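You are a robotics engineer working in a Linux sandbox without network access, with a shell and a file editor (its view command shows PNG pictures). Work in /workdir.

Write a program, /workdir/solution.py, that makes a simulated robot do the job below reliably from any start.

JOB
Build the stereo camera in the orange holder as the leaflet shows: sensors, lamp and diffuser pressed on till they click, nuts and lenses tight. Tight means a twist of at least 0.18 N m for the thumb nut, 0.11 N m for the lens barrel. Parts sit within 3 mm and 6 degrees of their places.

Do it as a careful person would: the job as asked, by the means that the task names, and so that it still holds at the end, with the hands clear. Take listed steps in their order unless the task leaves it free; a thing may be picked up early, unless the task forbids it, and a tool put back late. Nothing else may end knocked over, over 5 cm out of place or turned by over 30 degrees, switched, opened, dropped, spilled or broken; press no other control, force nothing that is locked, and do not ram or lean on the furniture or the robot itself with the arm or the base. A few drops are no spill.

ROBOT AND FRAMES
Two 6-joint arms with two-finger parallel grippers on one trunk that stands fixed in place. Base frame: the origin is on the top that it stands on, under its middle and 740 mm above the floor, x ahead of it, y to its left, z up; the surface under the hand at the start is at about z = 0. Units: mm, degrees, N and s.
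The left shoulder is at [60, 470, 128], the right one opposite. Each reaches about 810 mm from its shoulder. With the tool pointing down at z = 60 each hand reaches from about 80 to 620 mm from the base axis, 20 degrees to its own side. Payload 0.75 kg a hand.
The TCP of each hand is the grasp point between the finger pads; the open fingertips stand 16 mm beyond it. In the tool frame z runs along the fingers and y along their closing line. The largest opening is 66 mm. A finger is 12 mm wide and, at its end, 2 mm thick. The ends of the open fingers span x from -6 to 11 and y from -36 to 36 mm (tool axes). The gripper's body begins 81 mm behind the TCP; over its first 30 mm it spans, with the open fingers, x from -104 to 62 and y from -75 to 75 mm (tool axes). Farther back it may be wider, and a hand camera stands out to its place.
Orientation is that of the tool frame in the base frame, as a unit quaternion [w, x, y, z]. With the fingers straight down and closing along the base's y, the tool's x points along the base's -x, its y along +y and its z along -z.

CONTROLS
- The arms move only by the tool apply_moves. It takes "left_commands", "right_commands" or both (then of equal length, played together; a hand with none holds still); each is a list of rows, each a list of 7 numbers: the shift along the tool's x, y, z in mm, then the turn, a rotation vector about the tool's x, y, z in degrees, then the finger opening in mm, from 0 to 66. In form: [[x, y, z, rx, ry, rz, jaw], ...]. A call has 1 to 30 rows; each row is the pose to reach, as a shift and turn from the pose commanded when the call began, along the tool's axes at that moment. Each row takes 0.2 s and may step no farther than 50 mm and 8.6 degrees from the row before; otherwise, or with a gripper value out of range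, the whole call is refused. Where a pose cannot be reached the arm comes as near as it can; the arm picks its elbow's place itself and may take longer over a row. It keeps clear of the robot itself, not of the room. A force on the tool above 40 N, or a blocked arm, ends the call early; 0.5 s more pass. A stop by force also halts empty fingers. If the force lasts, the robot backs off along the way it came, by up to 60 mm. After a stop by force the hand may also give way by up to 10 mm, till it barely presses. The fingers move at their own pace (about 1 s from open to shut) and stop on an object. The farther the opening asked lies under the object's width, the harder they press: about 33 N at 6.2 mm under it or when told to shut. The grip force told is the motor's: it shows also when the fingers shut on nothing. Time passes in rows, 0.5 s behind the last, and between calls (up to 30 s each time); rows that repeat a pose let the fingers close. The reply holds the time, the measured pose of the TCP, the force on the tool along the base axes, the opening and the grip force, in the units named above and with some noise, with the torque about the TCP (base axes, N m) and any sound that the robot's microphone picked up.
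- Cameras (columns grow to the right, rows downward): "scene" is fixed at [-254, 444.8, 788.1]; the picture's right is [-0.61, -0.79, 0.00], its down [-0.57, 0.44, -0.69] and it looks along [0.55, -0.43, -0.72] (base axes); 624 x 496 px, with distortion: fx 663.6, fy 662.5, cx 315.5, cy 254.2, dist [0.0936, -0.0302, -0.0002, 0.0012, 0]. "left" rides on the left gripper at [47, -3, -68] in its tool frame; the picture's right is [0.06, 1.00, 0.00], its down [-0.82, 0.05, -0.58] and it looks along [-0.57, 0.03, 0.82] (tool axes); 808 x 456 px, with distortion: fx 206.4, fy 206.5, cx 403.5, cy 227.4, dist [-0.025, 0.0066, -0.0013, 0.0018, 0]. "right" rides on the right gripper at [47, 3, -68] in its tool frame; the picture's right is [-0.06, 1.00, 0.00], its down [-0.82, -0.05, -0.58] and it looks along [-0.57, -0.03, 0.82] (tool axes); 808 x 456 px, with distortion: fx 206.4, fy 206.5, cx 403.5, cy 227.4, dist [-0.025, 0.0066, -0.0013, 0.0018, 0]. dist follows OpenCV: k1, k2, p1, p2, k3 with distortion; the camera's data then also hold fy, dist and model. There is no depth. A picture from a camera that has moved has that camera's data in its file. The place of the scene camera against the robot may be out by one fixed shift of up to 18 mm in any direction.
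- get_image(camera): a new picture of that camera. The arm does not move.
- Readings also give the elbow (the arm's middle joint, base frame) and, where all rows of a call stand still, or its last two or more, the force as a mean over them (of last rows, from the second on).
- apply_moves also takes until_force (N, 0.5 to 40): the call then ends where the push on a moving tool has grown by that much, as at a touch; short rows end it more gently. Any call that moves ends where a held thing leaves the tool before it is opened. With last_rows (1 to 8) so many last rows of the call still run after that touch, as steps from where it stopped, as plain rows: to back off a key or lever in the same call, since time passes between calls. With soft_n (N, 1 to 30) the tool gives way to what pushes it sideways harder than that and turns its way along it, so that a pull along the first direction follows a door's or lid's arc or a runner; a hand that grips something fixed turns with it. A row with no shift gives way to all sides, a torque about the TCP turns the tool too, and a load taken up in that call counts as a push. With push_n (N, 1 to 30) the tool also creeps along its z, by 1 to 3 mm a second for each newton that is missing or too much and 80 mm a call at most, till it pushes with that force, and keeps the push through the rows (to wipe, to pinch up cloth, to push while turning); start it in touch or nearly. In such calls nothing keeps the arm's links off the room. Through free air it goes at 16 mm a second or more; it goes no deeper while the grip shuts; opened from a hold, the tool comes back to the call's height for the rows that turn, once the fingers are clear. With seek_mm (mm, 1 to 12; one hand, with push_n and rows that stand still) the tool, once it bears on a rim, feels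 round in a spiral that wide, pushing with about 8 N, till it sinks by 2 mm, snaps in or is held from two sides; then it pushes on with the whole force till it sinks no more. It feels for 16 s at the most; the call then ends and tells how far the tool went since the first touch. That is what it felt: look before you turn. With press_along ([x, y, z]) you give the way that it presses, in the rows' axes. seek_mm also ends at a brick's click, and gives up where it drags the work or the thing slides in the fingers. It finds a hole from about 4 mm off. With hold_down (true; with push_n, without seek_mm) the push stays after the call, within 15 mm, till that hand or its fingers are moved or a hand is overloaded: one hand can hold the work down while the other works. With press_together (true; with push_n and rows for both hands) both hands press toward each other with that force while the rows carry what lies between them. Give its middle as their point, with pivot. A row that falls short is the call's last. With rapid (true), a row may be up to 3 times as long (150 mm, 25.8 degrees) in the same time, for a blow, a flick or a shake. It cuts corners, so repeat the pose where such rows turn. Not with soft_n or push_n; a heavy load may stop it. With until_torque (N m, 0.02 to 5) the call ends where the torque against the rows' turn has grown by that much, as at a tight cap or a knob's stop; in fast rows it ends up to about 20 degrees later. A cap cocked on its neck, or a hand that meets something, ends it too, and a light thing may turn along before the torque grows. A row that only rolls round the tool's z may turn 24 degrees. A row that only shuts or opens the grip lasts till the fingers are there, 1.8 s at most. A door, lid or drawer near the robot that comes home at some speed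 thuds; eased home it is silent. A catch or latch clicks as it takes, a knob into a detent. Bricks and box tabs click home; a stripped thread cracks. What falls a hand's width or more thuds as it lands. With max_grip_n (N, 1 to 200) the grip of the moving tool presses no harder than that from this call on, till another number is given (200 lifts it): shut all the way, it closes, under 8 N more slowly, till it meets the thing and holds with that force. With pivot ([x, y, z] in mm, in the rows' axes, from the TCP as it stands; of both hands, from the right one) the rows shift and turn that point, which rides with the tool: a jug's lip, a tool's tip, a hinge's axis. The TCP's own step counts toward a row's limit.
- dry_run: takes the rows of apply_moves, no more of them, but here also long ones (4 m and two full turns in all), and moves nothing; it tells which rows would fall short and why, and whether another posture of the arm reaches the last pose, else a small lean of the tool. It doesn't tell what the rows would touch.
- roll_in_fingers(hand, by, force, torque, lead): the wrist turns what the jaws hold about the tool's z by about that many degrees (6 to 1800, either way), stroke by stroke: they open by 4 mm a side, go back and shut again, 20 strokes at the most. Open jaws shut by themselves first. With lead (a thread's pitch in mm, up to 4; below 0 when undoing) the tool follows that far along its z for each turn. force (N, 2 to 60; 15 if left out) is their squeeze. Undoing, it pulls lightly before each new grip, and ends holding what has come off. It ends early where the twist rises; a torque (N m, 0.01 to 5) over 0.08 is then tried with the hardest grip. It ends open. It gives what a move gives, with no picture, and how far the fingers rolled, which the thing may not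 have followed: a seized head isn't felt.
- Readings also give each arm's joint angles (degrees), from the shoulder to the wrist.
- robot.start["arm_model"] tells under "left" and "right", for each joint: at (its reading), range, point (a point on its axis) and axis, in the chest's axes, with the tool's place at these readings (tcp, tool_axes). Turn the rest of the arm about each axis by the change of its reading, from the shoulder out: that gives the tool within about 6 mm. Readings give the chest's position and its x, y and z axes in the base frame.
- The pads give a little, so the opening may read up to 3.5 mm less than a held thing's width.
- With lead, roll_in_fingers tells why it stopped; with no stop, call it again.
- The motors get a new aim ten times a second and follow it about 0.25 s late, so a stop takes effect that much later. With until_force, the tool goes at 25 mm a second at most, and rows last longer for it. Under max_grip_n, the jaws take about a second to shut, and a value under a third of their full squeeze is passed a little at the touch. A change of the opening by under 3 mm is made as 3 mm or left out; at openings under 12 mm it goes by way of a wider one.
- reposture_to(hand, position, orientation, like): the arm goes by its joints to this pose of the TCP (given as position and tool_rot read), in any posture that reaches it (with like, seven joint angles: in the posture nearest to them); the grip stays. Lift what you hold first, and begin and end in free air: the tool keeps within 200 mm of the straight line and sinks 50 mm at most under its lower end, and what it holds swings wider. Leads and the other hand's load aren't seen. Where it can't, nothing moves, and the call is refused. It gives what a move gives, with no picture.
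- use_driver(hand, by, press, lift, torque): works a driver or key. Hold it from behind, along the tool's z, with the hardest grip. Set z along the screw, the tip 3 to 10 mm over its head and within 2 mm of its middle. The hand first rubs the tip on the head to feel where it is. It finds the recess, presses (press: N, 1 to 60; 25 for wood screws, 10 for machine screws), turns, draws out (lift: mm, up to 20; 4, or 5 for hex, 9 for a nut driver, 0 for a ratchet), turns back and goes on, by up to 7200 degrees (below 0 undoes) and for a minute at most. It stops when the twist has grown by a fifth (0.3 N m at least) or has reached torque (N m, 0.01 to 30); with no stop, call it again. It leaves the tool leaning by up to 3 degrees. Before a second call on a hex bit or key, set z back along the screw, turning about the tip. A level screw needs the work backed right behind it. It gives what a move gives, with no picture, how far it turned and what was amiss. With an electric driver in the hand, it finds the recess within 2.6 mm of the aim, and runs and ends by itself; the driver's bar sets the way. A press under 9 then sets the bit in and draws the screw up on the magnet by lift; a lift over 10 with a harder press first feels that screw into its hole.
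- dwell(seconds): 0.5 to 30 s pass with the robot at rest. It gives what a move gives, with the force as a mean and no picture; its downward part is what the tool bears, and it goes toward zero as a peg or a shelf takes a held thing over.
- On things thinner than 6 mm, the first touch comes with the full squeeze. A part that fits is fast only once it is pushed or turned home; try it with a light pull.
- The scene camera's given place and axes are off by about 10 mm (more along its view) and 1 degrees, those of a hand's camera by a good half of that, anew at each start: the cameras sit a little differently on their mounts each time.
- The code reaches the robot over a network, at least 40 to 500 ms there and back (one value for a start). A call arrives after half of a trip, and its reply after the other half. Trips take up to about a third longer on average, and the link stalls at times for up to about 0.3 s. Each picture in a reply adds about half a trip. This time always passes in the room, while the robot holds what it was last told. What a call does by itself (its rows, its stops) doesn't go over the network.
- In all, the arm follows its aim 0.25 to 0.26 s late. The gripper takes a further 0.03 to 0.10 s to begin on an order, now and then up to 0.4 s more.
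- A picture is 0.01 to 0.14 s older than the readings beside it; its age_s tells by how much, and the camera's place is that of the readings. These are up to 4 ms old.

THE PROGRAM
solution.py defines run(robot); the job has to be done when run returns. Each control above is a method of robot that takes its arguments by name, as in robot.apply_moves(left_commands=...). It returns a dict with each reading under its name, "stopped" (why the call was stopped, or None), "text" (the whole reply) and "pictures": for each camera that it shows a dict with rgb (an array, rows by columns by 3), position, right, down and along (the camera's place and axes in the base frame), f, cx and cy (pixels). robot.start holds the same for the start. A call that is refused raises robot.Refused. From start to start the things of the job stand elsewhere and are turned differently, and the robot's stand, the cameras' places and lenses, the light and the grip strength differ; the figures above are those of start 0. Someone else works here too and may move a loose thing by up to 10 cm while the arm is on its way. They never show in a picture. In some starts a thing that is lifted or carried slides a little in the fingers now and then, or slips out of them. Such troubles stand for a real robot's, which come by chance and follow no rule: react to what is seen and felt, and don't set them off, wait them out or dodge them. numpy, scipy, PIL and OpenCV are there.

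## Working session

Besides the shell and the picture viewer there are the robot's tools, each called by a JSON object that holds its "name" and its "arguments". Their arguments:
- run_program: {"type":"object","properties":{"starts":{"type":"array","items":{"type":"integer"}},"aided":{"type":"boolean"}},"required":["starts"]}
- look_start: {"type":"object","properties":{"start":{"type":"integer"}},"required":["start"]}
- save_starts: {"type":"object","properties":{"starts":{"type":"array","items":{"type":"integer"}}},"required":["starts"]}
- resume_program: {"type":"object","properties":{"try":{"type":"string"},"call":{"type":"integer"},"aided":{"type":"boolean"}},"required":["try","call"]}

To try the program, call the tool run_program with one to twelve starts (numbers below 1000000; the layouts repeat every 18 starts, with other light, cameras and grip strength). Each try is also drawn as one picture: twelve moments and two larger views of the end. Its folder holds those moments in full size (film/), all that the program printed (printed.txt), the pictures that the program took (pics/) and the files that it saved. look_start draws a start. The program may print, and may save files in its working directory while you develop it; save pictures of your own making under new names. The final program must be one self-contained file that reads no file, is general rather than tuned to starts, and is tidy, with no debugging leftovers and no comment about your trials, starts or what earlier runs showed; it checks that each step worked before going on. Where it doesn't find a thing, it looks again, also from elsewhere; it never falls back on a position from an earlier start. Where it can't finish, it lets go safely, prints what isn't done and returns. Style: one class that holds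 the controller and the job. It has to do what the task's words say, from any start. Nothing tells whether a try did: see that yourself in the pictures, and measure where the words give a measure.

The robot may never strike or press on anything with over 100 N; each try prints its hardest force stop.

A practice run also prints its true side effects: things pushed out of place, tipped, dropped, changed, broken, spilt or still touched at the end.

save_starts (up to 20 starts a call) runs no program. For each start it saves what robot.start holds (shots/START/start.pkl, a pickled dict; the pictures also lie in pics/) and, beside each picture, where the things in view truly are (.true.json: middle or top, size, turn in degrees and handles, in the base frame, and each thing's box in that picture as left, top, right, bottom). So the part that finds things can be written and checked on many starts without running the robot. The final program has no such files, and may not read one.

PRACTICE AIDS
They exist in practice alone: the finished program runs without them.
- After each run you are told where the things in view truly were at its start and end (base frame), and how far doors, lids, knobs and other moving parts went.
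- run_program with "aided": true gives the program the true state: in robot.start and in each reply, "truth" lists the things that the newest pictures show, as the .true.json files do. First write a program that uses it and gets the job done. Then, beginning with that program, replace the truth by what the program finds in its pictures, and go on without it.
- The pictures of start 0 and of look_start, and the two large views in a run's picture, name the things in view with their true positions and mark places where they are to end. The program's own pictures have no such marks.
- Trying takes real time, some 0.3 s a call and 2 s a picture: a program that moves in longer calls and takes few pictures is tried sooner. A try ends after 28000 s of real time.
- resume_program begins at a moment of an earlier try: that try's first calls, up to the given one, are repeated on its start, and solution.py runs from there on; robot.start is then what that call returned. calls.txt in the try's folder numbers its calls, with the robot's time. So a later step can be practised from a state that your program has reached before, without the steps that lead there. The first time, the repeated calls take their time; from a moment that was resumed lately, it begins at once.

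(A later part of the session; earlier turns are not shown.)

```bash
cd /workdir && grep -l "lowered False" runs/050*/log.txt; grep -h -B22 -A3 "lay  -> False" runs/050_start102/log.txt | cut -c1-150; for f in runs/050*/log.txt; do awk -v f=$f '/MARK high lens/{n=0;buf=""} {buf=buf"\n"$0} /wiggled/{n++} /lowered False/{if(n>=8){print f; print buf}}' $f | grep -v "travel" | cut -c1-130 | head -44; done
```

```text
runs/050_start103/log.txt
runs/050_start105/log.txt
runs/050_start106/log.txt
runs/050_start108/log.txt
169 410s   fit r 0.88 d [ 0.  0. -0.  0.  0.  0.] cove:0.88
171 421s travel r [392. -18. 103.] gap [ 0.1  0.3 -4.5 -0.5  0.3  0.2] -> True 
172 421s   fit r 0.90 d [ 0. -0.  0. -0.  0. -0.] cove:0.90
172 421s MARK high cover
174 425s   fit r 0.91 d [ 0. -0.  0. -0. -0. -0.] cove:0.91
174 425s    hover [ 0.3 -0.3 38.4 -0.  -0.  -0.1] F[ -9. -10.  -5.] w53.4 g25.6
175 432s    wiggled [ 2.3  0.2 15.2 -0.5 -0.9 -0.2] F[4. 4. 1.] w53.4 g25.4
176 432s   fit r 0.88 d [-0.1 -0.  -0.  -0.1  0.   0. ] hold:0.81 cove:0.89
176 432s    lowered True [ 2.2  0.  15.2 -0.5  0.  -0.2] F[4. 4. 1.] w53.4 g25.4
176 432s    truth [391, -23]z37 90 t1
179 440s bear_down r 4 -> 9.0 F[ -9. -12.  -3.] w53.4 g25.8
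180 440s   fit r 0.88 d [ 0.2 -0.   0.1 -0.  -0.   0. ] hold:0.68 cove:0.89
180 440s    hover [-1.1  1.   7.9  0.2  4.2 -0.3] F[ -9. -12.  -3.] w53.4 g25.8
181 447s    wiggled [-1.7  2.1  6.7  0.5  0.8 -0.4] F[ -9. -14.   6.] w53.4 g26.0
184 453s bear_down r 4 -> 18.8 F[ -6. -10.  -2.] w53.4 g25.9
185 453s   fit r 0.90 d [-0.1  0.  -0.  -0.   0.   0. ] hold:0.60 cove:0.93
185 453s    hover [-1.6  1.5  7.4  0.3  4.3 -0.5] F[ -6. -10.  -2.] w53.4 g25.9
186 461s    wiggled [-1.7  2.3  6.8  0.5  0.8 -0.6] F[-11. -16.   7.] w53.4 g26.0
189 466s bear_down r 4 -> 5.8 F[-10. -16.  -4.] w53.4 g25.2
190 466s   fit r 0.89 d [ 0.1 -0.  -0.   0.  -0.   0. ] hold:0.52 cove:0.93
190 466s    hover [-2.2  2.   7.8  0.7  4.4 -0.5] F[-10. -16.  -4.] w53.4 g25.2
190 466s    wiggled [-2.2  2.   7.8  0.7  4.4 -0.5] F[-10. -16.  -4.] w53.4 g25.2
190 466s lay  -> False 
190 466s install r cover [  -6.4   -0.    21.    18.4    0.4 -178.6] housing [-0. -0.  8.  0.  0. -0.] [ 0.  0. 14.] gap [-393.4   14.4  -37.2 -123.6 
193 480s travel r [201.  -3.  56.] gap [ 1.5 -0.6  3.4  0.4  0.  -0.2] -> True 
194 480s   fit r 0.91 d [-0.2 -0.2 -0.1 -0.   0.1 -0. ] hold:1.00 hous:0.54 boar:0.98 sens:0.58 sens:0.81 cove:0.94
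runs/050_start106/log.txt

414 853s MARK high lens
416 856s   fit r 0.88 d [ 0.2  0.1 -0.  -0.   0.  -0. ] hold:0.88 cove:0.93 nut:0.91 lens:0.78 lens:0.72
419 862s    hover [ 0.1 -0.2 10.8 -0.1 -0.   0.1] F[-0. -0. -1.] w26.8 g33.8
420 868s    wiggled [-1.1  1.9  4.4  0.   0.   0.1] F[-1. -2. -4.] w26.8 g32.7
421 868s   fit r 0.91 d [-0.1 -0.   0.1  0.   0.  -0. ] hold:1.00 cove:0.93 nut:0.96 lens:0.72 lens:0.85
423 871s   fit r 0.85 d [ 0.1 -0.1 -0.  -0.  -0.   0. ] hold:0.70 cove:0.95 nut:0.95 lens:0.73 lens:0.82
424 873s    hover [-0.4  0.5  7.4  0.1  0.3  0. ] F[-1. -1. -3.] w26.8 g33.0
425 879s    wiggled [-1.8  0.3  7.1  0.  -0.2 -0.1] F[-4. -8. -5.] w26.8 g32.2
426 879s   fit r 0.84 d [0.  0.  0.1 0.  0.  0. ] hold:0.70 cove:0.91 nut:0.96 lens:0.72 lens:0.88
428 882s   fit r 0.88 d [-0.2 -0.1  0.  -0.   0.  -0. ] hold:0.79 cove:0.98 nut:0.93 lens:0.77 lens:0.79
431 887s    hover [-1.2  0.6  2.8  0.1  0.7 -0. ] F[10. 13.  2.] w26.7 g33.2
432 894s    wiggled [-0.6  0.4  7.6 -0.2 -0.1 -0.1] F[ 2.  2. -1.] w26.7 g32.7
433 894s   fit r 0.85 d [-0.   0.1  0.   0.   0.   0. ] hold:0.71 cove:0.96 nut:0.95 lens:0.71 lens:0.82
435 896s   fit r 0.83 d [ 0.1 -0.2  0.3 -0.1 -0.   0.1] hold:0.94 cove:0.79 nut:0.86 lens:0.71 lens:0.69
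435 896s    hover [-0.3 -0.1  8.2 -0.1 -0.1 -0. ] F[-4. -7. -3.] w26.7 g33.5
436 903s    wiggled [-0.4 -0.  14.9 -0.4 -1.  -0. ] F[ -8. -12.  -4.] w26.7 g32.7
437 903s   fit r 0.86 d [-0.1  0.1 -0.1  0.1  0.1 -0. ] hold:0.71 cove:0.96 nut:0.95 lens:0.72 lens:0.88
439 905s   fit r 0.87 d [ 0.  -0.1 -0.  -0.   0.   0. ] hold:0.80 cove:0.97 nut:0.93 lens:0.71 lens:0.82
439 905s    hover [-0.7  0.6 17.1 -0.5 -1.9  0.2] F[-2. -4. -2.] w26.7 g32.9
439 905s    wiggled [-0.7  0.6 17.1 -0.5 -1.9  0.2] F[-2. -4. -2.] w26.7 g32.9
440 905s   fit r 0.87 d [-0. -0. -0.  0.  0.  0.] hold:0.81 cove:0.97 nut:0.91 lens:0.72 lens:0.82
441 905s   fit r 0.87 d [-0. -0. -0.  0.  0. -0.] hold:0.77 cove:0.97 nut:0.94 lens:0.71 lens:0.82
441 905s    hover [-0.6  0.6 17.  -0.5 -2.2  0.2] F[-2. -4. -2.] w26.7 g32.9
441 905s    wiggled [-0.6  0.6 17.  -0.5 -2.2  0.2] F[-2. -4. -2.] w26.7 g32.9
442 905s   fit r 0.87 d [-0.  -0.  -0.1  0.   0.   0. ] hold:0.78 cove:0.97 nut:0.95 lens:0.72 lens:0.82
443 905s   fit r 0.88 d [-0. -0. -0.  0.  0.  0.] hold:0.78 cove:0.97 nut:0.96 lens:0.72 lens:0.82
443 905s    hover [-0.5  0.6 16.8 -0.5 -2.4  0.3] F[-2. -4. -2.] w26.7 g32.9
443 905s    wiggled [-0.5  0.6 16.8 -0.5 -2.4  0.3] F[-2. -4. -2.] w26.7 g32.9
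444 905s   fit r 0.88 d [-0. -0. -0. -0.  0.  0.] hold:0.80 cove:0.96 nut:0.98 lens:0.72 lens:0.82
445 905s   fit r 0.88 d [-0.  -0.  -0.1  0.   0.   0. ] hold:0.79 cove:0.96 nut:0.98 lens:0.72 lens:0.82
445 905s    hover [-0.5  0.6 16.8 -0.5 -2.6  0.3] F[-2. -4. -2.] w26.7 g32.9
445 905s    wiggled [-0.5  0.6 16.8 -0.5 -2.6  0.3] F[-2. -4. -2.] w26.7 g32.9
446 905s   fit r 0.87 d [-0.  -0.  -0.1  0.   0.   0. ] hold:0.76 cove:0.96 nut:0.95 lens:0.74 lens:0.88
446 905s    lowered False [-0.4  0.6 16.7 -0.5 -2.7  0.3] F[-2. -4. -2.] w26.7 g32.9
runs/050_start106/log.txt

464 944s MARK high lens
466 947s   fit r 0.52 d [-0.  -0.   0.3 -0.   0.  -0. ] hold:0.97 cove:0.36 nut:0.23 lens:0.72 lens:0.81
466 947s   LOOSEfit r 0.79 d [ 1.1  1.5  1.6 -0.6  0.9 -0.3] hold:0.67 cove:0.85 nut:0.90 lens:0.72 lens:0.71
468 951s    hover [ 0.   0.1  9.6 -0.1  0.   0.3] F[-3. -5. -3.] w26.2 g32.5
469 957s    wiggled [-1.6 -1.4  6.3  0.  -0.   0. ] F[ 3.  2. -0.] w26.2 g32.8
470 957s   fit r 0.90 d [-0.  -0.  -0.2  0.1 -0.1 -0. ] hold:1.00 cove:0.90 nut:0.94 lens:0.74 lens:0.88
```

```bash
cd /workdir; ls; wc -l src/*; cat build.sh; cat src/j_job.py
```

```text
__pycache__
build.sh
dev
pics
runs
shots
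solution.py
src
start0
v
  210 src/a_geometry.py
  199 src/b_shapes.py
  251 src/c_vision.py
  218 src/d_estimate.py
  170 src/e_motion.py
  210 src/f_find.py
   97 src/g_pick.py
  119 src/h_place.py
  114 src/i_fix.py
  151 src/j_job.py
 1739 total
#!/bin/bash
cd /workdir; cat src/[a-z]_*.py "$@" > solution.py; python3 -m py_compile solution.py

    # ------------------------------------------------------------------------------- the whole job

    def search(self, kind):
        """Looks over the table from more and more places till a part of the kind turns up."""
        missed = next((place for name, place in reversed(self.decoys) if name == kind.name), np.zeros(3))
        for arm in sorted(self.arms, key=lambda arm: norm(arm.chain.points[0] - missed)):
            stops = [self.side_pose(arm, *stop) for stop in OVERVIEW + SECOND_LOOKS]
            for stop in sorted(stops, key=lambda stop: norm(stop[:3, 3] - missed)):
                if self.loose(kind):
                    return
                self.make_room(arm)
                if self.travel(arm, stop):
                    self.take_stock(chart_of(self.picture(arm), self.pose(arm.camera)))
        if not self.loose(kind):
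            self.decoys.clear()
            self.upset.add(kind.name)

    def loose(self, kind):
        return [part for part in self.parts if part.kind is kind and part.carrier is None and part.base is not None]

    def first_grip(self, arm, part, grips):
        """The first of the grips by which the arm can take a loose part, or None."""
        return next((grip for grip in grips if self.choose_grasp(arm, part, grip, self.pose(part)) is not None), None)

    def fetch(self, arm, part, grips_for):
        """Measures a loose part and takes it by the first of its grips that will do. Tells whether it did."""
        self.make_room(arm)
        arm.jaw = 66
        self.orient(arm)
        grip = self.inspect(arm, part) and self.first_grip(arm, part, grips_for(part))
        return bool(grip) and self.pick(arm, part, grip)

    def bring_near(self, part):
        """Moves a part to where both arms can take it straight from above, and toward standing if it has tipped."""
        arms = sorted(self.arms, key=lambda arm: radius_of(arm.chain, self.pose(part)))
        arm = next((arm for grip in self.grips_to_move(part) for arm in arms if self.first_grip(arm, part, [grip])), arms[0])
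        if self.fetch(arm, part, self.grips_to_move):
            self.put_down(arm)

    def is_seated(self, job):
        """Whether the last look showed the part in its place."""
        misfit = self.misfit(job)
        return job.part.support > 0.35 and norm(misfit[:2, 3]) < 3 and self.height_over(job) < 3 and tilt_of(misfit) < 6

    def is_askew(self, job):
        misfit = self.misfit(job)
        return tilt_of(misfit) > 2 or norm(misfit[:3, 3]) > 1.1

    def release(self, job):
        """Lets go of a part on its seat. Tells whether it is then seen to stay there."""
        arm, part = job.arm, job.part
        self.stir()
        self.attach(part, job.carrier, job.seat @ self.misfit(job), RELEASED_DOUBT)
        self.let_go(arm)
        self.look(arm)
        for _ in range(3):
            if job.step.fixing == "click" and self.is_askew(job):
                self.level(job)
        for height in (130, 170):
            goal = None if self.is_seated(job) else self.viewpoint(arm, self.pose(part), height, height - 110)
            if goal is not None and self.travel(arm, goal):
                self.attach(part, job.carrier, job.seat, RELEASED_DOUBT)
                self.look(arm)
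        if not self.is_seated(job):
            self.put_on(part, None, self.pose(part), STANDING_DOUBT)
            self.upset.add(part.kind.name)
            return False
        self.attach(part, job.carrier, job.seat, PLAY.get(part.kind.name, SEATED_DOUBT))
        return True

    def take_off(self, arm, nut):
        """Lifts off a nut that is upside down, which only its thread shows, and lays it on its side."""
        self.put_on(nut, None, self.pose(nut) @ lying(NUT, 180), RELEASED_DOUBT)
        self.upset.add(NUT.name)
        grip = self.first_grip(arm, nut, self.grips_to_move(nut))
        if grip and self.pick(arm, nut, grip):
            self.put_down(arm)

    def install(self, arm, part, step, carrier, spot):
        """Takes the held part to its place and fixes it there. Tells whether it did."""
        if not self.check_hold(arm, part):
            return False
        job, clicks = Job(arm, part, carrier, self.seat_for(arm, part, carrier, spot), step), self.clicks
        if job.seat is None or not self.travel(arm, self.goal_for(job, step.entry + 25)):
            return False
        if not self.check_hold(arm, part) or not self.lower(job):
            return False
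        if step.fixing != "screw":
            return (self.lay(job) if step.fixing == "lay" else self.press(job, clicks)) and self.release(job)
        outcome, seated = self.screw(job), self.release(job)
        if seated and outcome == "spinning" and part.kind is NUT:
            self.take_off(arm, part)
            return False
        if seated and outcome != "tight":
            self.faults.append(f"a {part.kind.name} is in place but did not prove tight")
        return seated

    def attempt(self, step, carrier, spot):
        """Finds a part for a step, and installs it or hands it on to the better arm. Tells whether it is installed."""
        self.empty_hands()
        self.search(step.kind)
        target = self.pose(carrier) @ spot
        options = [(arm, part, bool(self.first_grip(arm, part, self.grips_to_install(part))))
                   for arm, part in itertools.product(self.arms, self.loose(step.kind))
                   if self.choose_grasp(arm, part, GRIPS[step.kind.name], target) is not None]
        if not options:
            return False
        radii = [radius_of(arm.chain, target) for arm, *_ in options]
        arm, part, ready = options[np.argmin([max(radius, 500) + 0.01 * radius - 45 * option[2]
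                                              for radius, option in zip(radii, options)])]
        if ready:
            return self.fetch(arm, part, self.grips_to_install) and self.install(arm, part, step, carrier, spot)
        self.bring_near(part)
        return False

    def carry_out(self, step, place):
        """Gets one part of a step into its place, trying anew after each mishap. Tells whether it did."""
        carrier, self.misses = next(node for node in [self.holder, *self.parts] if node.kind is step.onto), 0
        return any(self.attempt(step, carrier, upright(place, 0, step.height)) for _ in range(ATTEMPTS))

    def empty_hands(self):
        for arm in self.arms:
            if self.held_by(arm) and self.holds(arm):
                self.glide(arm, self.above(arm, self.pose(arm.tool), CLEAR_HEIGHT), pace=6)
                self.put_down(arm)
            elif self.held_by(arm):
                self.leave_behind(arm)

    def stand_clear(self):
        self.empty_hands()
        for arm in self.arms:
            self.set_jaw(arm, max(arm.jaw, min(arm.width + 12, 66)))
            self.travel(arm, self.side_pose(arm, *PARKING))

    def build(self):
        """Does the leaflet's steps in their order, clears the hands away and says how it went."""
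        left = [(step, place) for step in STEPS for place in step.places]
        try:
            if self.survey():
                while left and self.carry_out(*left[0]):
                    left.pop(0)
        except (self.robot.Refused, np.linalg.LinAlgError) as error:
            self.faults.append(f"the work was broken off ({error})")
        self.stand_clear()
        self.faults += [f"a {step.kind.name} is not in place" for step, _ in left]
        print("Not done: " + "; ".join(self.faults) + "." if self.faults else "The camera is built.")


def run(robot):
    CameraBuilder(robot).build()
```

```bash
cd /workdir; cat src/g_pick.py src/h_place.py
```

```text
    # --------------------------------------------------------------------------- taking a part

    def easiest(self, arm, part, grip, grasps, least_room):
        """Of tool poses that hold a part, the one that is clearest and easiest for the arm; None if none will do."""
        obstacles, hull, options = self.obstacles([part]), hand_points(min(grip.width + grip.gap, 66)), []
        for grasp in grasps:
            room = clearance(obstacles, mapped(grasp, hull))
            joints = self.joints_for(arm, grasp) if room > least_room else None
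            lifted = None if joints is None else self.joints_for(arm, raised(grasp, part.kind.size[2] + 15))
            if lifted is not None and shoulder_room(arm.chain, joints) > 0:
                rolling = 0.03 * abs(joints[5] - arm.joints[5]) + 0.02 * abs(joints[5])
                straining = 0.3 * (180 - tilt_of(grasp)) + 0.3 * max(45 - lifted[2], 0)
                options.append((min(room, shoulder_room(arm.chain, joints), 20) - rolling - straining, grasp))
        return max(options, key=lambda option: option[0])[1] if options else None

    def choose_grasp(self, arm, part, grip, pose, least_room=1.0):
        """The best tool pose for a grip on a part that has the pose, or None if the arm has none."""
        ground = ground_of(part.kind, pose)
        grasps = [ground @ upright(grip.x, 0, grip.tips + 0.1 * abs(lean), yaw) @ leaning(lean) @ pointing_down(yaw=side)
                  @ upright(-PAD_X, 0, -TIP) for yaw, lean, side in itertools.product(grip.yaws, grip.leans, (0, 180))]
        return self.easiest(arm, part, grip, grasps, least_room)

    def grips_to_install(self, part):
        return [] if tipping_of(self.pose(part)) else [GRIPS[part.kind.name]]

    def grips_to_move(self, part):
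        """The grips by which a loose part can be moved, the best first.

        A small part that has tipped is taken aslant, so that it can be set down nearer to standing, and a
        long one by its upper edge.
        """
        grip, tipping = GRIPS[part.kind.name], tipping_of(self.pose(part))
        if not tipping:
            return [grip._replace(leans=LEANS), *SPARE_GRIPS.get(part.kind.name, [])]
        if is_long(part.kind):
            return [Grip(33, part.kind.size[2], (90,), x=(tipping - 90) / 4, gap=38)]
        middle = mapped(lying(part.kind, tipping), np.array([0, 0, part.kind.size[2] / 2]))
        yaws = (0,) if tipping < 150 else range(0, 360, part.kind.period or 15)
        return [Grip(max(middle[2] - 7, 2.8), grip.width, yaws, (lean,)) for lean in (MOST_LEAN, 32, 20, 0, -20)]

    def pick(self, arm, part, grip):
        """Takes a part that was just measured off the table. Tells whether the hand holds it."""
        grasp = self.choose_grasp(arm, part, grip, self.pose(part))
        if grasp is None:
            return False
        on_part, rise = inv(self.pose(part)) @ grasp, part.kind.size[2] + 12 if part.kind is not BOARD else 25
        on_edge = is_on_edge(part.kind, self.pose(part))
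        arm.grip, arm.jaw = grip, min(grip.width + grip.gap, 66)
        if not self.travel(arm, raised(grasp, rise)) or not self.look(arm, [] if on_edge else [part], least=0.48):
            return False
        grasp = self.pose(part) @ on_part
        self.nudge(arm, raised(grasp, rise), across=1.5, up=5, yaw=2, tries=2)
        self.glide(arm, raised(grasp, 0.5), pace=6)
        if self.nudge(arm, grasp, across=1.0, up=1.3, yaw=1.5, tries=3) or self.nudge(arm, grasp, across=1.8, up=2.3, yaw=3):
            self.set_jaw(arm, 0)
        if not -4.5 < arm.width - grip.width < 2.5:
            self.let_go(arm)
            return False
        if on_edge:
            pinched = ground_of(part.kind, self.pose(part)) @ upright(grip.x) @ lying(part.kind, 90)
            self.put_on(part, None, pinched, STANDING_DOUBT)
            on_part = inv(pinched) @ grasp
        hold, planned = self.hold_of(arm, part), inv(on_part)
        pitch = turn_vector(hold[:3, :3] @ on_part[:3, :3])[1]
        hold = as_pose([hold[0, 3], planned[1, 3], hold[2, 3], 0, pitch, 0]) @ frame(planned[:3, :3])
        self.put_on(part, arm.tool, hold, HELD_DOUBT)
        self.glide(arm, self.above(arm, self.pose(arm.tool), max(60, grasp[2, 3] + 30)), pace=8)
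        return True

    def hold_of(self, arm, part):
        return inv(self.pose(arm.tool)) @ self.pose(part)

    def holds(self, arm):
        """Whether the fingers are still shut on the part that they took."""
        return arm.width > max(arm.grip.width - 8, 1)

    def check_hold(self, arm, part):
        """Measures how a part lies in the fingers, anew if it has slid. Tells whether it is still held."""
        if not self.holds(arm):
            return False
        view = self.picture(arm)
        if self.look(arm, [part], view, least=0.7):
            return True
        hold, needed = self.hold_of(arm, part), max(part.support + 0.05, 0.45)
        guesses = [(-0.003 * k, upright(z=slide + TIP) @ leaning(pitch) @ upright(z=-TIP) @ hold)
                   for k, (slide, pitch) in enumerate(itertools.product((0, 5, -4), (0, 7, -7)))]
        if self.try_guesses(arm, view, part, guesses, SLID_DOUBT) < needed:
            self.put_on(part, arm.tool, hold, HELD_DOUBT)
        self.look(arm, [part], view, least=0.4)
        return True

    def let_go(self, arm):
        """Opens the fingers and draws them straight up."""
        self.set_jaw(arm, min(arm.grip.width + arm.grip.gap - 1, 66))
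        here = self.pose(arm.tool)
        self.glide(arm, self.above(arm, here, max(here[2, 3] + 35, 90)), pace=8)

    # -------------------------------------------------------------------------- setting a part on

    def seat_for(self, arm, part, carrier, spot, attitude=np.eye(4)):
        """How the held part is best turned on a spot of its carrier; None if the arm can't set it there."""
        hold, place = self.hold_of(arm, part), self.pose(carrier) @ spot
        grasps = [place @ upright(yaw=yaw) @ attitude @ inv(hold) for yaw in range(0, 360, part.kind.period or 15)]
        grasp = self.easiest(arm, part, arm.grip, grasps, -1.5)
        return None if grasp is None else spot @ inv(place) @ grasp @ hold

    def goal_for(self, job, rise):
        """The tool's pose at which the held part is right over its seat."""
        return raised(self.pose(job.carrier) @ job.seat, rise) @ inv(self.hold_of(job.arm, job.part))

    def misfit(self, job):
        """The part's pose as seen from its seat."""
        return inv(self.pose(job.carrier) @ job.seat) @ self.pose(job.part)

    def height_over(self, job):
        """How far the higher end of the part is over its seat."""
        pose = self.misfit(job)
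        return pose[2, 3] + abs(pose[2, 0]) * min(job.part.kind.size[0] / 2, STUD_X)

    def bear_down(self, arm, force):
        """Pushes straight down with the force, then eases off. Gives the force that was read."""
        joints = arm.joints
        sinking = np.linalg.solve(forward(arm.chain, joints)[1], [0, 0, -1, 0, 0, 0])
        lead = stickiness(arm.chain, joints) * np.sign(sinking) * [0, 1, 1, 0, 1, 0]
        shares = [*np.arange(3, force, 4), force, force, force]
        whole = self.send(arm, in_rows(arm.aim, [self.bearing_down(arm, joints + lead, share) for share in shares]))
        felt = self.reply[arm.hand + "_wrist_force"][2] if whole else np.inf
        self.send(arm, in_rows(arm.aim, [self.bearing_down(arm, arm.joints, 1)]))
        self.stir()
        return felt

    def wiggle_down(self, arm, pose, twisting):
        """Lowers the tool to a pose and circles it there from the wrist, so that what has caught slips in."""
        start, goal = arm.joints, self.joints_for(arm, pose)
        if goal is None:
            return
        lead = stickiness(arm.chain, goal) * np.sign(goal - start) * [0, 1, 1, 0, 1, 0]
        path = [start + (goal - start) * k / 7 + lead for k in range(1, 8)]
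        for k, size in enumerate([*np.linspace(0.6, WIGGLE, 16), 0.8 * WIGGLE, 0.6 * WIGGLE, 0.4 * WIGGLE, 0.2 * WIGGLE, 0]):
            circling = np.array([0, 0, 0, np.cos(1.15 * k), np.sin(1.15 * k), twisting * 0.7 * np.sin(1.7 * k)])
            path.append(goal + lead * [0, 1, 1, 0, 0, 0] + size * circling)
        self.send(arm, in_rows(arm.aim, [self.aim_for(arm, joints) for joints in path]))
        self.stir()

    def lower(self, job):
        """Brings the held part over its seat and down into its guides, trying round about if it catches on them."""
        arm, part, entry, clicks = job.arm, job.part, job.step.entry, self.clicks
        for _ in SEARCH:
            aimed = job._replace(seat=upright(*SEARCH[self.misses % len(SEARCH)]) @ job.seat)
            self.glide(arm, self.goal_for(aimed, entry + 5), pace=5)
            if not self.check_hold(arm, part) or tilt_of(self.goal_for(job, 0)) < 166:
                return False
            self.nudge(arm, self.goal_for(aimed, entry + 4.5), across=0.55, up=2.5, yaw=0.35 if is_long(part.kind) else 1.5, tries=3)
            self.wiggle_down(arm, self.goal_for(aimed, max(entry - 10, job.step.catch - 2.5)), is_long(part.kind))
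            held = self.check_hold(arm, part)
            if self.clicks > clicks or held and self.height_over(job) < max(entry - 4, (entry + job.step.catch) / 2):
                return True
            self.misses += 1
        return False

    def free_spots(self, part, arms):
        """Clear places on the table at which each of the arms can hold the part, the nearest first."""
        length, width, _ = part.kind.size
        body = np.array([[x, y, 4] for x in np.linspace(-length / 2, length / 2, 13) for y in (-width / 2, 0, width / 2)])
        obstacles, spots = self.obstacles([part]), []
        for x, y, yaw in itertools.product(range(60, 440, 15), range(-300, 301, 15), range(0, 180, 30) if is_long(part.kind) else [0]):
            spot = upright(x, y, 0, yaw)
            stretch = max(radius_of(arm.chain, spot) for arm in arms)
            room = clearance(obstacles, mapped(spot, body)) if 300 < stretch < 575 and norm([x, y]) > 165 else 0
            if room > 6:
                spots.append((stretch - 2 * min(room, 30), spot))
        for _, spot in sorted(spots, key=lambda entry: entry[0]):
            if all(self.choose_grasp(arm, part, GRIPS[part.kind.name], spot, 2.5) is not None for arm in arms):
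                yield spot

    def put_down(self, arm):
        """Stands what the hand holds on a clear place of the table, for both arms to reach if there is one."""
        part = self.held_by(arm)
        attitudes = [pointing_down() @ leaning(lean) @ self.hold_of(arm, part) for lean in range(-MOST_LEAN, MOST_LEAN + 1)]
        on_edge = is_on_edge(part.kind, attitudes[MOST_LEAN])
        attitude = attitudes[MOST_LEAN] if on_edge else min(attitudes, key=tilt_of)
        attitude = resting(part.kind, attitude) if tilt_of(attitude) > 5 else np.eye(4)
        if on_edge:
            attitude = upright(*attitude[:2, 2] * part.kind.size[1] / 2) @ attitude
        for spot in itertools.chain(self.free_spots(part, self.arms), self.free_spots(part, [arm])):
            job = Job(arm, part, None, self.seat_for(arm, part, None, spot, attitude), None)
            if job.seat is not None and self.travel(arm, self.goal_for(job, 35)) or not self.holds(arm):
                break
        else:
            return
        self.check_hold(arm, part)
        if self.holds(arm):
            self.glide(arm, self.goal_for(job, -1.5), pace=4)
            self.bear_down(arm, 4)
            if on_edge:
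                return self.push_over(arm, part, spot)
        self.leave_behind(arm)

    def push_over(self, arm, part, spot):
        """Opens the fingers and, with one of them, tips a long part from its side onto the spot next to it."""
        sweep = -self.pose(part)[:2, 2] * (arm.grip.gap / 2 + 22)
        self.put_on(part, None, spot, STANDING_DOUBT)
        self.set_jaw(arm, arm.grip.width + arm.grip.gap - 1)
        self.glide(arm, upright(*sweep) @ self.pose(arm.tool), pace=3)
        self.let_go(arm)

    def leave_behind(self, arm):
        """Lets go of a part, or of where it was, and takes it to rest on the table below."""
        part = self.held_by(arm)
        place = self.pose(part)
        yaw = bearing(place[:2, 2]) if tipping_of(place) else yaw_of(place)
        self.put_on(part, None, upright(*place[:2, 3], 0, yaw) @ lying(part.kind, tipping_of(place)), STANDING_DOUBT)
        if not self.holds(arm):
            self.upset.add(part.kind.name)
        self.let_go(arm)
```

```bash
cd /workdir; cat src/d_estimate.py src/e_motion.py
```

```text
# ----------------------------------------------------------------------------------------- the job

# Standard deviations: of an arm's joint zeros and foot, of what these leave unexplained at the tool,
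# of the camera's mount, and of a part that stands or is held.
ARM_DOUBT = [1, 1.5, 1.5, 2.5, 2, 2.5, 6, 6, 3]
SWAY_DOUBT = np.array([0.25, 0.25, 0.25, 0.12, 0.12, 0.08])
LOOSE_SWAY = np.array([2.5, 2.5, 2.5, 0.6, 0.6, 0.6])
MOUNT_DOUBT = [0.2, 0.2, 0.3, 0.15, 0.15, 0.1]
STANDING_DOUBT = [40, 40, 0.01, 0.01, 0.01, 25]
HELD_DOUBT = np.array([1.5, 0.5, 1.0, 0.7, 0.7, 1.5])
PUSHED_DOUBT = np.array([0.3, 0.05, 1.2, 0.2, 1.2, 0.1])
SLID_DOUBT = np.array([1.5, 0.5, 3, 1, 4, 1.5])
RELEASED_DOUBT = np.array([1.5, 1.5, 1.5, 1, 1, 2])
SEATED_DOUBT = np.array([0.5, 0.5, 0.15, 0.1, 0.1, 0.4])
THREAD_DOUBT = np.array([0.25, 0.25, 0.8, 0.5, 0.5, 0.01])
PLAY = dict(housing=[0.7, 0.7, 0.15, 0.1, 0.1, 0.35], board=[0.5, 0.5, 0.15, 0.1, 0.1, 0.25],
            cover=[0.4, 0.4, 0.15, 0.1, 0.1, 0.2])

STIFFNESS = np.array([2.6, 2.6, 2.6, 1, 1, 1]) * 1000
WIGGLE = 1.5
CLEAR_HEIGHT = 115.0
LEAST_SUPPORT = 0.55

# Places (x, y toward the arm's own side, z, yaw toward that side) from which a hand looks over the table.
OVERVIEW = [(50, 240, 250, 0), (250, 230, 250, 0), (440, 300, 230, 0)]
SECOND_LOOKS = [(470, 440, 210, 20), (270, 450, 210, 0), (300, 90, 210, -30), (170, 120, 210, -70), (20, 290, 210, -80),
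                (400, 220, 220, -60), (330, 330, 210, 80)]
PARKING = (230, 400, 190, 0)

# How a part is held: the fingertips' height over the part's support, its width there, the yaws and leans
# of the tool, the place along the part, and how much wider than the part the fingers open. Spare grips only
# serve to move a part that is hard to get at.
Grip = namedtuple("Grip", "tips width yaws leans x gap", defaults=((0,), 0, 14))
ALL_ROUND = range(0, 180, 15)
LEANS = (0, 8, -8, 15, -15, 22, -22, 30, -30)
MOST_LEAN = 40
GRIPS = dict(housing=Grip(3.2, 54, (0,)), board=Grip(4.5, 24, (90,)), sensor=Grip(3.5, 21.5, (0, 90)),
             cover=Grip(6, 54, (0,)), nut=Grip(3.2, 24.5, ALL_ROUND), lens=Grip(13, 27, ALL_ROUND),
             lamp=Grip(4, 17.5, ALL_ROUND), diffuser=Grip(3.2, 18, ALL_ROUND))
SPARE_GRIPS = dict(housing=[Grip(6, 6, (90,), LEANS, OPTIC_X * a) for a in ENDS],
                   cover=[Grip(24.5, 16, ALL_ROUND, LEANS, OPTIC_X * a) for a in ENDS])

# The leaflet's steps: what goes on what, where, from what height over its seat it is guided, at what
# height its catch or thread begins, and the twist in N m that makes it tight.
Step = namedtuple("Step", "kind onto places height entry fixing catch twist", defaults=(0, 0))
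STEPS = [Step(HOUSING, HOLDER, (0,), 8, 9, "lay"),
         Step(BOARD, HOUSING, (0,), 16, 31, "lay"),
         Step(SENSOR, BOARD, (OPTIC_X, -OPTIC_X), 1.6, 4, "click", 1.2),
         Step(COVER, HOUSING, (0,), 14.3, 32.7, "lay"),
         Step(NUT, COVER, (STUD_X, -STUD_X), 23.2, 9.5, "screw", 4.6, 0.18),
         Step(LENS, COVER, (OPTIC_X, -OPTIC_X), 23.2, 5, "screw", 2.5, 0.11),
         Step(LAMP, COVER, (0,), 23.2, 5.6, "click", 2.4),
         Step(DIFFUSER, LAMP, (0,), 16, 5, "click", 1.5)]
PITCH = 0.8
STROKE = 150.0
ATTEMPTS = 14

SEARCH = [(0, 0), (0, 0), (0.9, 0), (-0.9, 0), (0, 0.9), (0, -0.9), (1.6, 0), (-1.6, 0)]

Fit = namedtuple("Fit", "state doubt support points overall")
Job = namedtuple("Job", "arm part carrier seat step")


class CameraBuilder:
    """Controls both arms and does the job.

    Arms, cameras and parts are nodes of one tree: each has a carrier (None for the table), a base
    pose on it, and a slot in one vector of small corrections that the hand cameras' pictures refine.
    """

    def __init__(self, robot):
        self.robot = robot
        self.state, self.doubt = np.zeros(0), np.zeros((0, 0))
        self.arms = [self.make_arm(hand) for hand in HANDS]
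        self.holder = self.make_node(HOLDER)
        self.parts = [self.make_node(kind) for kind in
                      (HOUSING, BOARD, SENSOR, SENSOR, COVER, NUT, NUT, LENS, LENS, LAMP, DIFFUSER)]
        self.leaflet = self.make_node(LEAFLET)
        self.table = None
        self.decoys, self.upset, self.faults, self.clicks, self.misses = [], set(), [], 0, 0
        self.note(robot.start)

    # ------------------------------------------------------------------------- where things are

    def make_node(self, kind=None, carrier=None, base=None, doubt=STANDING_DOUBT):
        slot = np.arange(len(doubt)) + len(self.state)
        self.state = np.r_[self.state, np.zeros(len(doubt))]
        self.doubt = block_diag(self.doubt, np.diag(np.square(doubt)))
        return SimpleNamespace(kind=kind, carrier=carrier, base=base, slot=slot, chain=None, score=0.0)

    def make_arm(self, hand):
        start = self.robot.start
        arm = self.make_node(doubt=ARM_DOUBT)
        arm.hand, arm.gains = hand, colour_gains(start["pictures"][hand])
        arm.chain = make_chain(start["arm_model"][hand], np.array(start["chest position"]))
        arm.joints = read_joints(arm.chain, start, hand)
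        arm.aim = arm.looked_from = forward(arm.chain, arm.joints)[0]
        arm.bias, arm.drag, arm.adrift, arm.oriented, arm.grip = np.zeros(6), np.zeros(6), True, False, None
        arm.jaw = arm.width = min(start[hand + "_width"], 66.0)
        arm.tool = self.make_node(None, arm, np.eye(4), SWAY_DOUBT)
        arm.camera = self.make_node(None, arm.tool, inv(arm.aim) @ camera_pose(start["pictures"][hand]), MOUNT_DOUBT)
        return arm

    def attach(self, node, carrier, base, doubt):
        """Forgets where a node was and takes it to be at the base pose on its carrier."""
        node.carrier, node.base = carrier, base
        self.state[node.slot] = 0
        self.doubt[node.slot] = self.doubt[:, node.slot] = 0
        self.doubt[node.slot, node.slot] = np.square(doubt)

    def loosen(self, part, doubt):
        """Adds to the doubt about a part, along its carrier's axes."""
        along = block_diag(part.base[:3, :3], part.base[:3, :3])
        self.doubt[np.ix_(part.slot, part.slot)] += along.T @ np.diag(np.square(doubt)) @ along

    def put_on(self, part, carrier, base, doubt):
        """Like attach, with the doubt given along the carrier's axes."""
        self.attach(part, carrier, base, np.full(6, 0.01))
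        self.loosen(part, doubt)

    def fade(self, node, kept, doubt):
        """Keeps only a share of what was learnt about a node, whose doubt returns toward the given one."""
        self.state[node.slot] *= kept
        self.doubt[node.slot] *= kept
        self.doubt[:, node.slot] *= kept
        self.doubt[node.slot, node.slot] += (1 - kept ** 2) * np.square(doubt)

    def stir(self):
        """Allows for a touch having shifted the built parts within their play, and a held one in the fingers."""
        for part in self.parts:
            if self.is_built(part) and part.kind.name in PLAY:
                self.fade(part, 0.65, PLAY[part.kind.name])
            elif self.hand_of(part):
                self.loosen(part, PUSHED_DOUBT)

    def locate(self, node, state):
        """A node's pose in the base frame, and how it shifts and turns with each correction."""
        if node is None:
            return np.eye(4), np.zeros((6, len(state)))
        error = state[node.slot]
        outer, rates = self.locate(node.carrier, state)
        if node.chain:
            pose, rates[:, node.slot[:6]] = forward(node.chain, node.joints + error[:6])
            rates[:3, node.slot[6:]] = np.eye(3)
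            return upright(*error[6:]) @ pose, rates
        pose = outer @ node.base @ as_pose(error)
        rates[:3] += np.cross(rates[3:].T, pose[:3, 3] - outer[:3, 3]).T * RAD
        rates[:3, node.slot[:3]] = rates[3:, node.slot[3:]] = (outer @ node.base)[:3, :3]
        return pose, rates

    def pose(self, node):
        return self.locate(node, self.state)[0]

    def picture(self, arm):
        """A new view from the arm's camera. The sway known from the last one fades with the way since."""
        picture = self.robot.get_image(camera=arm.hand)["pictures"][arm.hand]
        here = forward(arm.chain, arm.joints)[0]
        way, arm.looked_from = pose_gap(here, arm.looked_from), here
        self.fade(arm.tool, 0.9 * np.exp(-norm(way / [200, 200, 200, 60, 60, 60])), SWAY_DOUBT)
        return make_view(picture, arm.gains, arm.camera.base, arm.width)

    def measure(self, arm, view, nodes, state, doubt, reach):
        """Finds the edges of the nodes' solids in a view, near where the state puts them."""
        camera, camera_rates = self.locate(arm.camera, state)
        located = [self.locate(node, state) for node in nodes]
        pieces = [(k, piece, inv(camera) @ located[k][0]) for k, node in enumerate(nodes)
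                  for piece in visible_solids(node.kind, located[k][0])]
        drawn = [(k, piece, *outline(piece, pose)) for k, piece, pose in pieces
                 if piece.colour and (piece.colour != ANY or reach <= 3)]
        points, normals = (np.vstack([entry[column] for entry in drawn]) for column in (2, 3))
        group = np.repeat(np.arange(len(drawn)), [len(entry[2]) for entry in drawn])
        shown = (points[:, 2] > 15) & (np.abs(points[:, 0]) < 2.1 * points[:, 2]) & in_sight(view, project(view, points))
        shown &= points @ camera[2, :3] < -0.4 * norm(points, axis=1)
        for _, piece, pose in pieces:
            shown[shown] = ~hidden_by(piece, pose, points[shown])
        points, normals, group = points[shown], normals[shown], group[shown]
        if len(points) == 0:
            return None
        owner = np.array([entry[0] for entry in drawn])[group]
        spots, slopes = mapped(camera, points), edge_slopes(view, points, normals) @ camera[:3, :3].T
        rates = -edge_rates(spots - camera[:3, 3], slopes) @ camera_rates
        for k, (pose, own_rates) in enumerate(located):
            rates[owner == k] += edge_rates(spots[owner == k] - pose[:3, 3], slopes[owner == k]) @ own_rates
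        reach = np.clip(1.5 + 4 * np.sqrt((rates @ doubt * rates).sum(1)), 2, reach)
        colours = np.array([entry[1].colour for entry in drawn], np.float32)[group]
        scale = view.focal[0] / points[:, 2]
        sizes = np.array([entry[1].reach for entry in drawn])[group] * scale
        distance, strength = find_edges(view, points, normals, colours, np.clip(0.8 * sizes, 2, reach))
        return SimpleNamespace(points=points, owner=owner, group=group, rates=rates, reach=reach,
                               distance=distance, sharp=strength > 5, blur=0.3 + 0.12 * scale)

    def fit(self, arm, view, nodes, state, doubt):
        """Refines all corrections from a view, starting at the given state; nothing is kept yet.

        Each solid counts as a few measurements only, and may look a little larger or smaller than it is.
        The support of a node is the share of its visible outline that lies on an edge.
        """
        count, firmness = len(state), inv(doubt)
        for reach in (26, 18, 12, 8, 5, 3, 2, 2):
            edges = self.measure(arm, view, nodes, state, doubt, reach)
            if edges is None:
                return Fit(self.state, doubt, np.zeros(len(nodes)), np.zeros(len(nodes)), 0.0)
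            _, group, sizes = np.unique(edges.group, return_inverse=True, return_counts=True)
            rates = np.hstack([edges.rates, np.eye(len(sizes))[group]])
            prior = block_diag(firmness, np.eye(len(sizes)) / 0.3 ** 2)
            pull = np.r_[firmness @ (self.state - state), np.zeros(len(sizes))]
            share, step = edges.sharp * np.minimum(0.6, 10 / sizes)[group], np.zeros(len(prior))
            for _ in range(4):
                weight = share * trust(edges.distance - rates @ step, np.maximum(edges.blur, (edges.reach - 1) / 2.5))
                matrix = prior + rates.T @ (rates * weight[:, None])
                step = np.linalg.solve(matrix, pull + rates.T @ (weight * edges.distance))
            state = state + step[:count]
        on_edge = edges.sharp & (np.abs(edges.distance - edges.rates @ step[:count]) < 2.6 * edges.blur)
        points, doubt = np.bincount(edges.owner, None, len(nodes)), inv(matrix)[:count, :count]
        support = np.bincount(edges.owner, on_edge, len(nodes)) / np.maximum(points, 12)
        return Fit(state, (doubt + doubt.T) / 2, support, points, on_edge.sum() / max(len(on_edge), 12))

    # ---------------------------------------------------------------------------- moving an arm

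    def note(self, reply):
        self.reply = reply
        self.clicks += "snap" in str(reply.get("heard"))
        for arm in self.arms:
            arm.joints = read_joints(arm.chain, reply, arm.hand)
            arm.width = reply[arm.hand + "_width"]

    def call(self, control, **arguments):
        self.note(getattr(self.robot, control)(**arguments))
        return self.reply

    def joints_for(self, arm, pose):
        """Joint readings at which the tool truly has the pose, or None if it is out of reach."""
        error = self.state[arm.slot]
        joints = reach(arm.chain, upright(*-error[6:]) @ pose @ inv(as_pose(self.state[arm.tool.slot])))
        return None if joints is None else joints - error[:6]

    def pose_at(self, arm, joints):
        error = self.state[arm.slot]
        return upright(*error[6:]) @ forward(arm.chain, joints + error[:6])[0] @ as_pose(self.state[arm.tool.slot])

    def send(self, arm, aims, **options):
        """Plays commanded tool poses, one a row. Tells whether all of them were played.

        A stop puts the command about where the arm stands.
        """
        for first in range(0, len(aims), 30):
            batch = aims[first:first + 30]
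            rows = [[*map(float, as_six(inv(arm.aim) @ aim)), float(arm.jaw)] for aim in batch]
            reply = self.call("apply_moves", **{arm.hand + "_commands": rows}, **options)
            arm.aim = batch[-1]
            if reply["stopped"] or any("out of reach" in key for key in reply):
                arm.aim, arm.adrift = forward(arm.chain, arm.joints)[0], True
                return False
        return True

    def aim_for(self, arm, joints):
        return forward(arm.chain, joints - droop(arm.chain, joints) + arm.bias)[0]

    def regain_aim(self, arm):
        """Commands the pose that the arm stands in outright, so that the command is known again."""
        aim = self.aim_for(arm, arm.joints)
        x, y, z, w = map(float, Rotation.from_matrix(aim[:3, :3]).as_quat())
        like = np.zeros(7)
        like[arm.chain.used] = arm.joints
        try:
            self.call("reposture_to", hand=arm.hand, position=aim[:3, 3].tolist(), orientation=[w, x, y, z],
                      like=like.tolist())
        except self.robot.Refused:
            return
        arm.aim, arm.adrift = aim, False

    def follow(self, arm, path):
        """Moves through joint angles, one set a row, leading each moving joint by its friction.

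        Each move corrects the joints' offsets and frictions by a share of what they missed.
        """
        path = np.array(path)
        ways = np.diff(path, axis=0, prepend=[arm.joints])
        ways = np.sign(ways) * (np.abs(ways).sum(0) > 0.08)
        led = [joints + (stickiness(arm.chain, joints) + arm.drag) * way for joints, way in zip(path, ways)]
        if not self.send(arm, in_rows(arm.aim, [self.aim_for(arm, joints) for joints in [*led, led[-1], led[-1], path[-1]]])):
            return False
        missed = 0.1 * np.clip(path[-1] - arm.joints, -0.25, 0.25)
        arm.bias = np.clip(arm.bias + missed * np.abs(ways[-1]), -0.5, 0.5)
        arm.drag = np.clip(arm.drag + missed * ways[-1], -0.15, 0.2)
        return True

    def glide(self, arm, pose, pace):
        """Moves the tool along a straight line, by about the pace in each row."""
        start = self.pose(arm.tool)
        count = int(norm(pose_gap(pose, start) / [1, 1, 1, 0.4, 0.4, 0.4]) / pace) + 2
        path = [self.joints_for(arm, between(start, pose, k / count)) for k in range(1, count + 1)]
        path = list(itertools.takewhile(lambda joints: joints is not None, path))
        return bool(path) and self.follow(arm, path) and len(path) == count

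    def nudge(self, arm, pose, across=0.6, up=1.0, yaw=0.6, tries=4):
        """Brings the tool to a pose close by, within the given tolerances. Tells whether it got there.

        A joint that has stayed short of its goal is sent that much beyond it.
        """
        goal, beyond = self.joints_for(arm, pose), np.zeros(6)
        for attempt in range(tries + 1):
            gap, start = pose_gap(pose, self.pose(arm.tool)), arm.joints
            if norm(gap[:2]) < across and abs(gap[2]) < up and abs(gap[5]) < yaw:
                return True
            if goal is None or attempt == tries or not self.follow(arm, [(start + goal) / 2, goal + beyond]):
                return False
            short = goal - arm.joints
            beyond = np.where(short * (goal - start) > 0, beyond + np.clip(0.7 * short, -0.3, 0.3), 0)
        return False

    def bearing_down(self, arm, joints, force):
        """The command under which the arm, held at the joint angles, pushes straight down with the force."""
        return self.aim_for(arm, joints - forward(arm.chain, joints)[1][2] / RAD * force / STIFFNESS)

    def obstacles(self, ignored=()):
        """Face planes, in the base frame, of all that the hand has to keep clear of. A wall backs the table."""
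        planes = [np.array([[-1, 0, 0, self.table[1][0]]]), *(piece.planes for piece in FIXTURES)]
        for node in [self.leaflet, self.holder, *self.parts]:
            if node.base is not None and not self.hand_of(node) and not any(node is other for other in ignored):
                into = inv(self.pose(node))
                planes += [piece.planes @ into for piece in node.kind.solids if piece.reach > 9]
        return planes

    def hand_of(self, part):
        return next((arm for arm in self.arms if part.carrier is arm.tool), None)

    def held_by(self, arm):
        return next((part for part in self.parts if part.carrier is arm.tool), None)

    def hull_of(self, arm):
        """Points on the hand and on the underside of what it holds, in the tool's frame."""
        part, points = self.held_by(arm), hand_points(arm.jaw if arm.jaw > 0 else arm.width)
        if part is None:
            return points
        length, width, _ = part.kind.size
        underside = [[x, side * width / 2, 0] for x in np.linspace(-length / 2, length / 2, 7) for side in ENDS]
        return np.vstack([points, mapped(inv(self.pose(arm.tool)) @ self.pose(part), np.array(underside))])

    def within_reach(self, arm, pose, radius=600.0):
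        """The pose, drawn toward the shoulder to the given radius and as far as it takes to reach it."""
        pose, foot = pose.copy(), arm.chain.points[0, :2]
        way = pose[:2, 3] - foot
        for distance in np.arange(min(radius, norm(way)), 0, -10):
            pose[:2, 3] = foot + way * distance / norm(way)
            if self.joints_for(arm, pose) is not None:
                return pose
        return None

    def above(self, arm, pose, height):
        """The pose raised toward the height, as far as the arm reaches."""
        poses = (raised(pose, rise) for rise in np.arange(height - pose[2, 3], 0, -8))
        return next((higher for higher in poses if self.joints_for(arm, higher) is not None), pose)

    def routes(self, arm, goal):
        """Ways to the goal as joint angles at their corners: up, across and down, ever more roundabout."""
        start = self.pose(arm.tool)
        low = max(CLEAR_HEIGHT, min(start[2, 3], goal[2, 3]))
        if norm(pose_gap(goal, start)[[0, 1, 5]]) < 30:
            yield [self.joints_for(arm, goal)]
        for height, radius in ((low, 600), (low, 420), (low + 50, 320), (low + 100, 240)):
            ends = [self.above(arm, pose, height) for pose in (start, goal)]
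            inner = [self.within_reach(arm, raised(pose, max(height - pose[2, 3], 0)), radius) for pose in ends]
            corners = [self.joints_for(arm, pose) for pose in (ends[0], *inner, ends[1], goal) if pose is not None]
            yield [joints for joints in corners if joints is not None]

    def travel(self, arm, goal):
        """Takes the hand to a pose by the first way that keeps clear of everything."""
        if self.joints_for(arm, goal) is None:
            return False
        if arm.adrift:
            self.regain_aim(arm)
        obstacles, hull, best = self.obstacles(), self.hull_of(arm), (-np.inf, None)
        wanted = min(20, *(clearance(obstacles, mapped(pose, hull)) - 2 for pose in (self.pose(arm.tool), goal)))
        for corners in self.routes(arm, goal):
            path = joint_path(arm.chain, [arm.joints, *corners])
            room = clearance(obstacles, np.vstack([mapped(self.pose_at(arm, joints), hull) for joints in path]))
            if room > best[0]:
                best = room, path
            if room >= wanted:
                break
        return self.follow(arm, best[1])

    def set_jaw(self, arm, opening):
        arm.jaw = opening
        self.send(arm, [arm.aim])
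```

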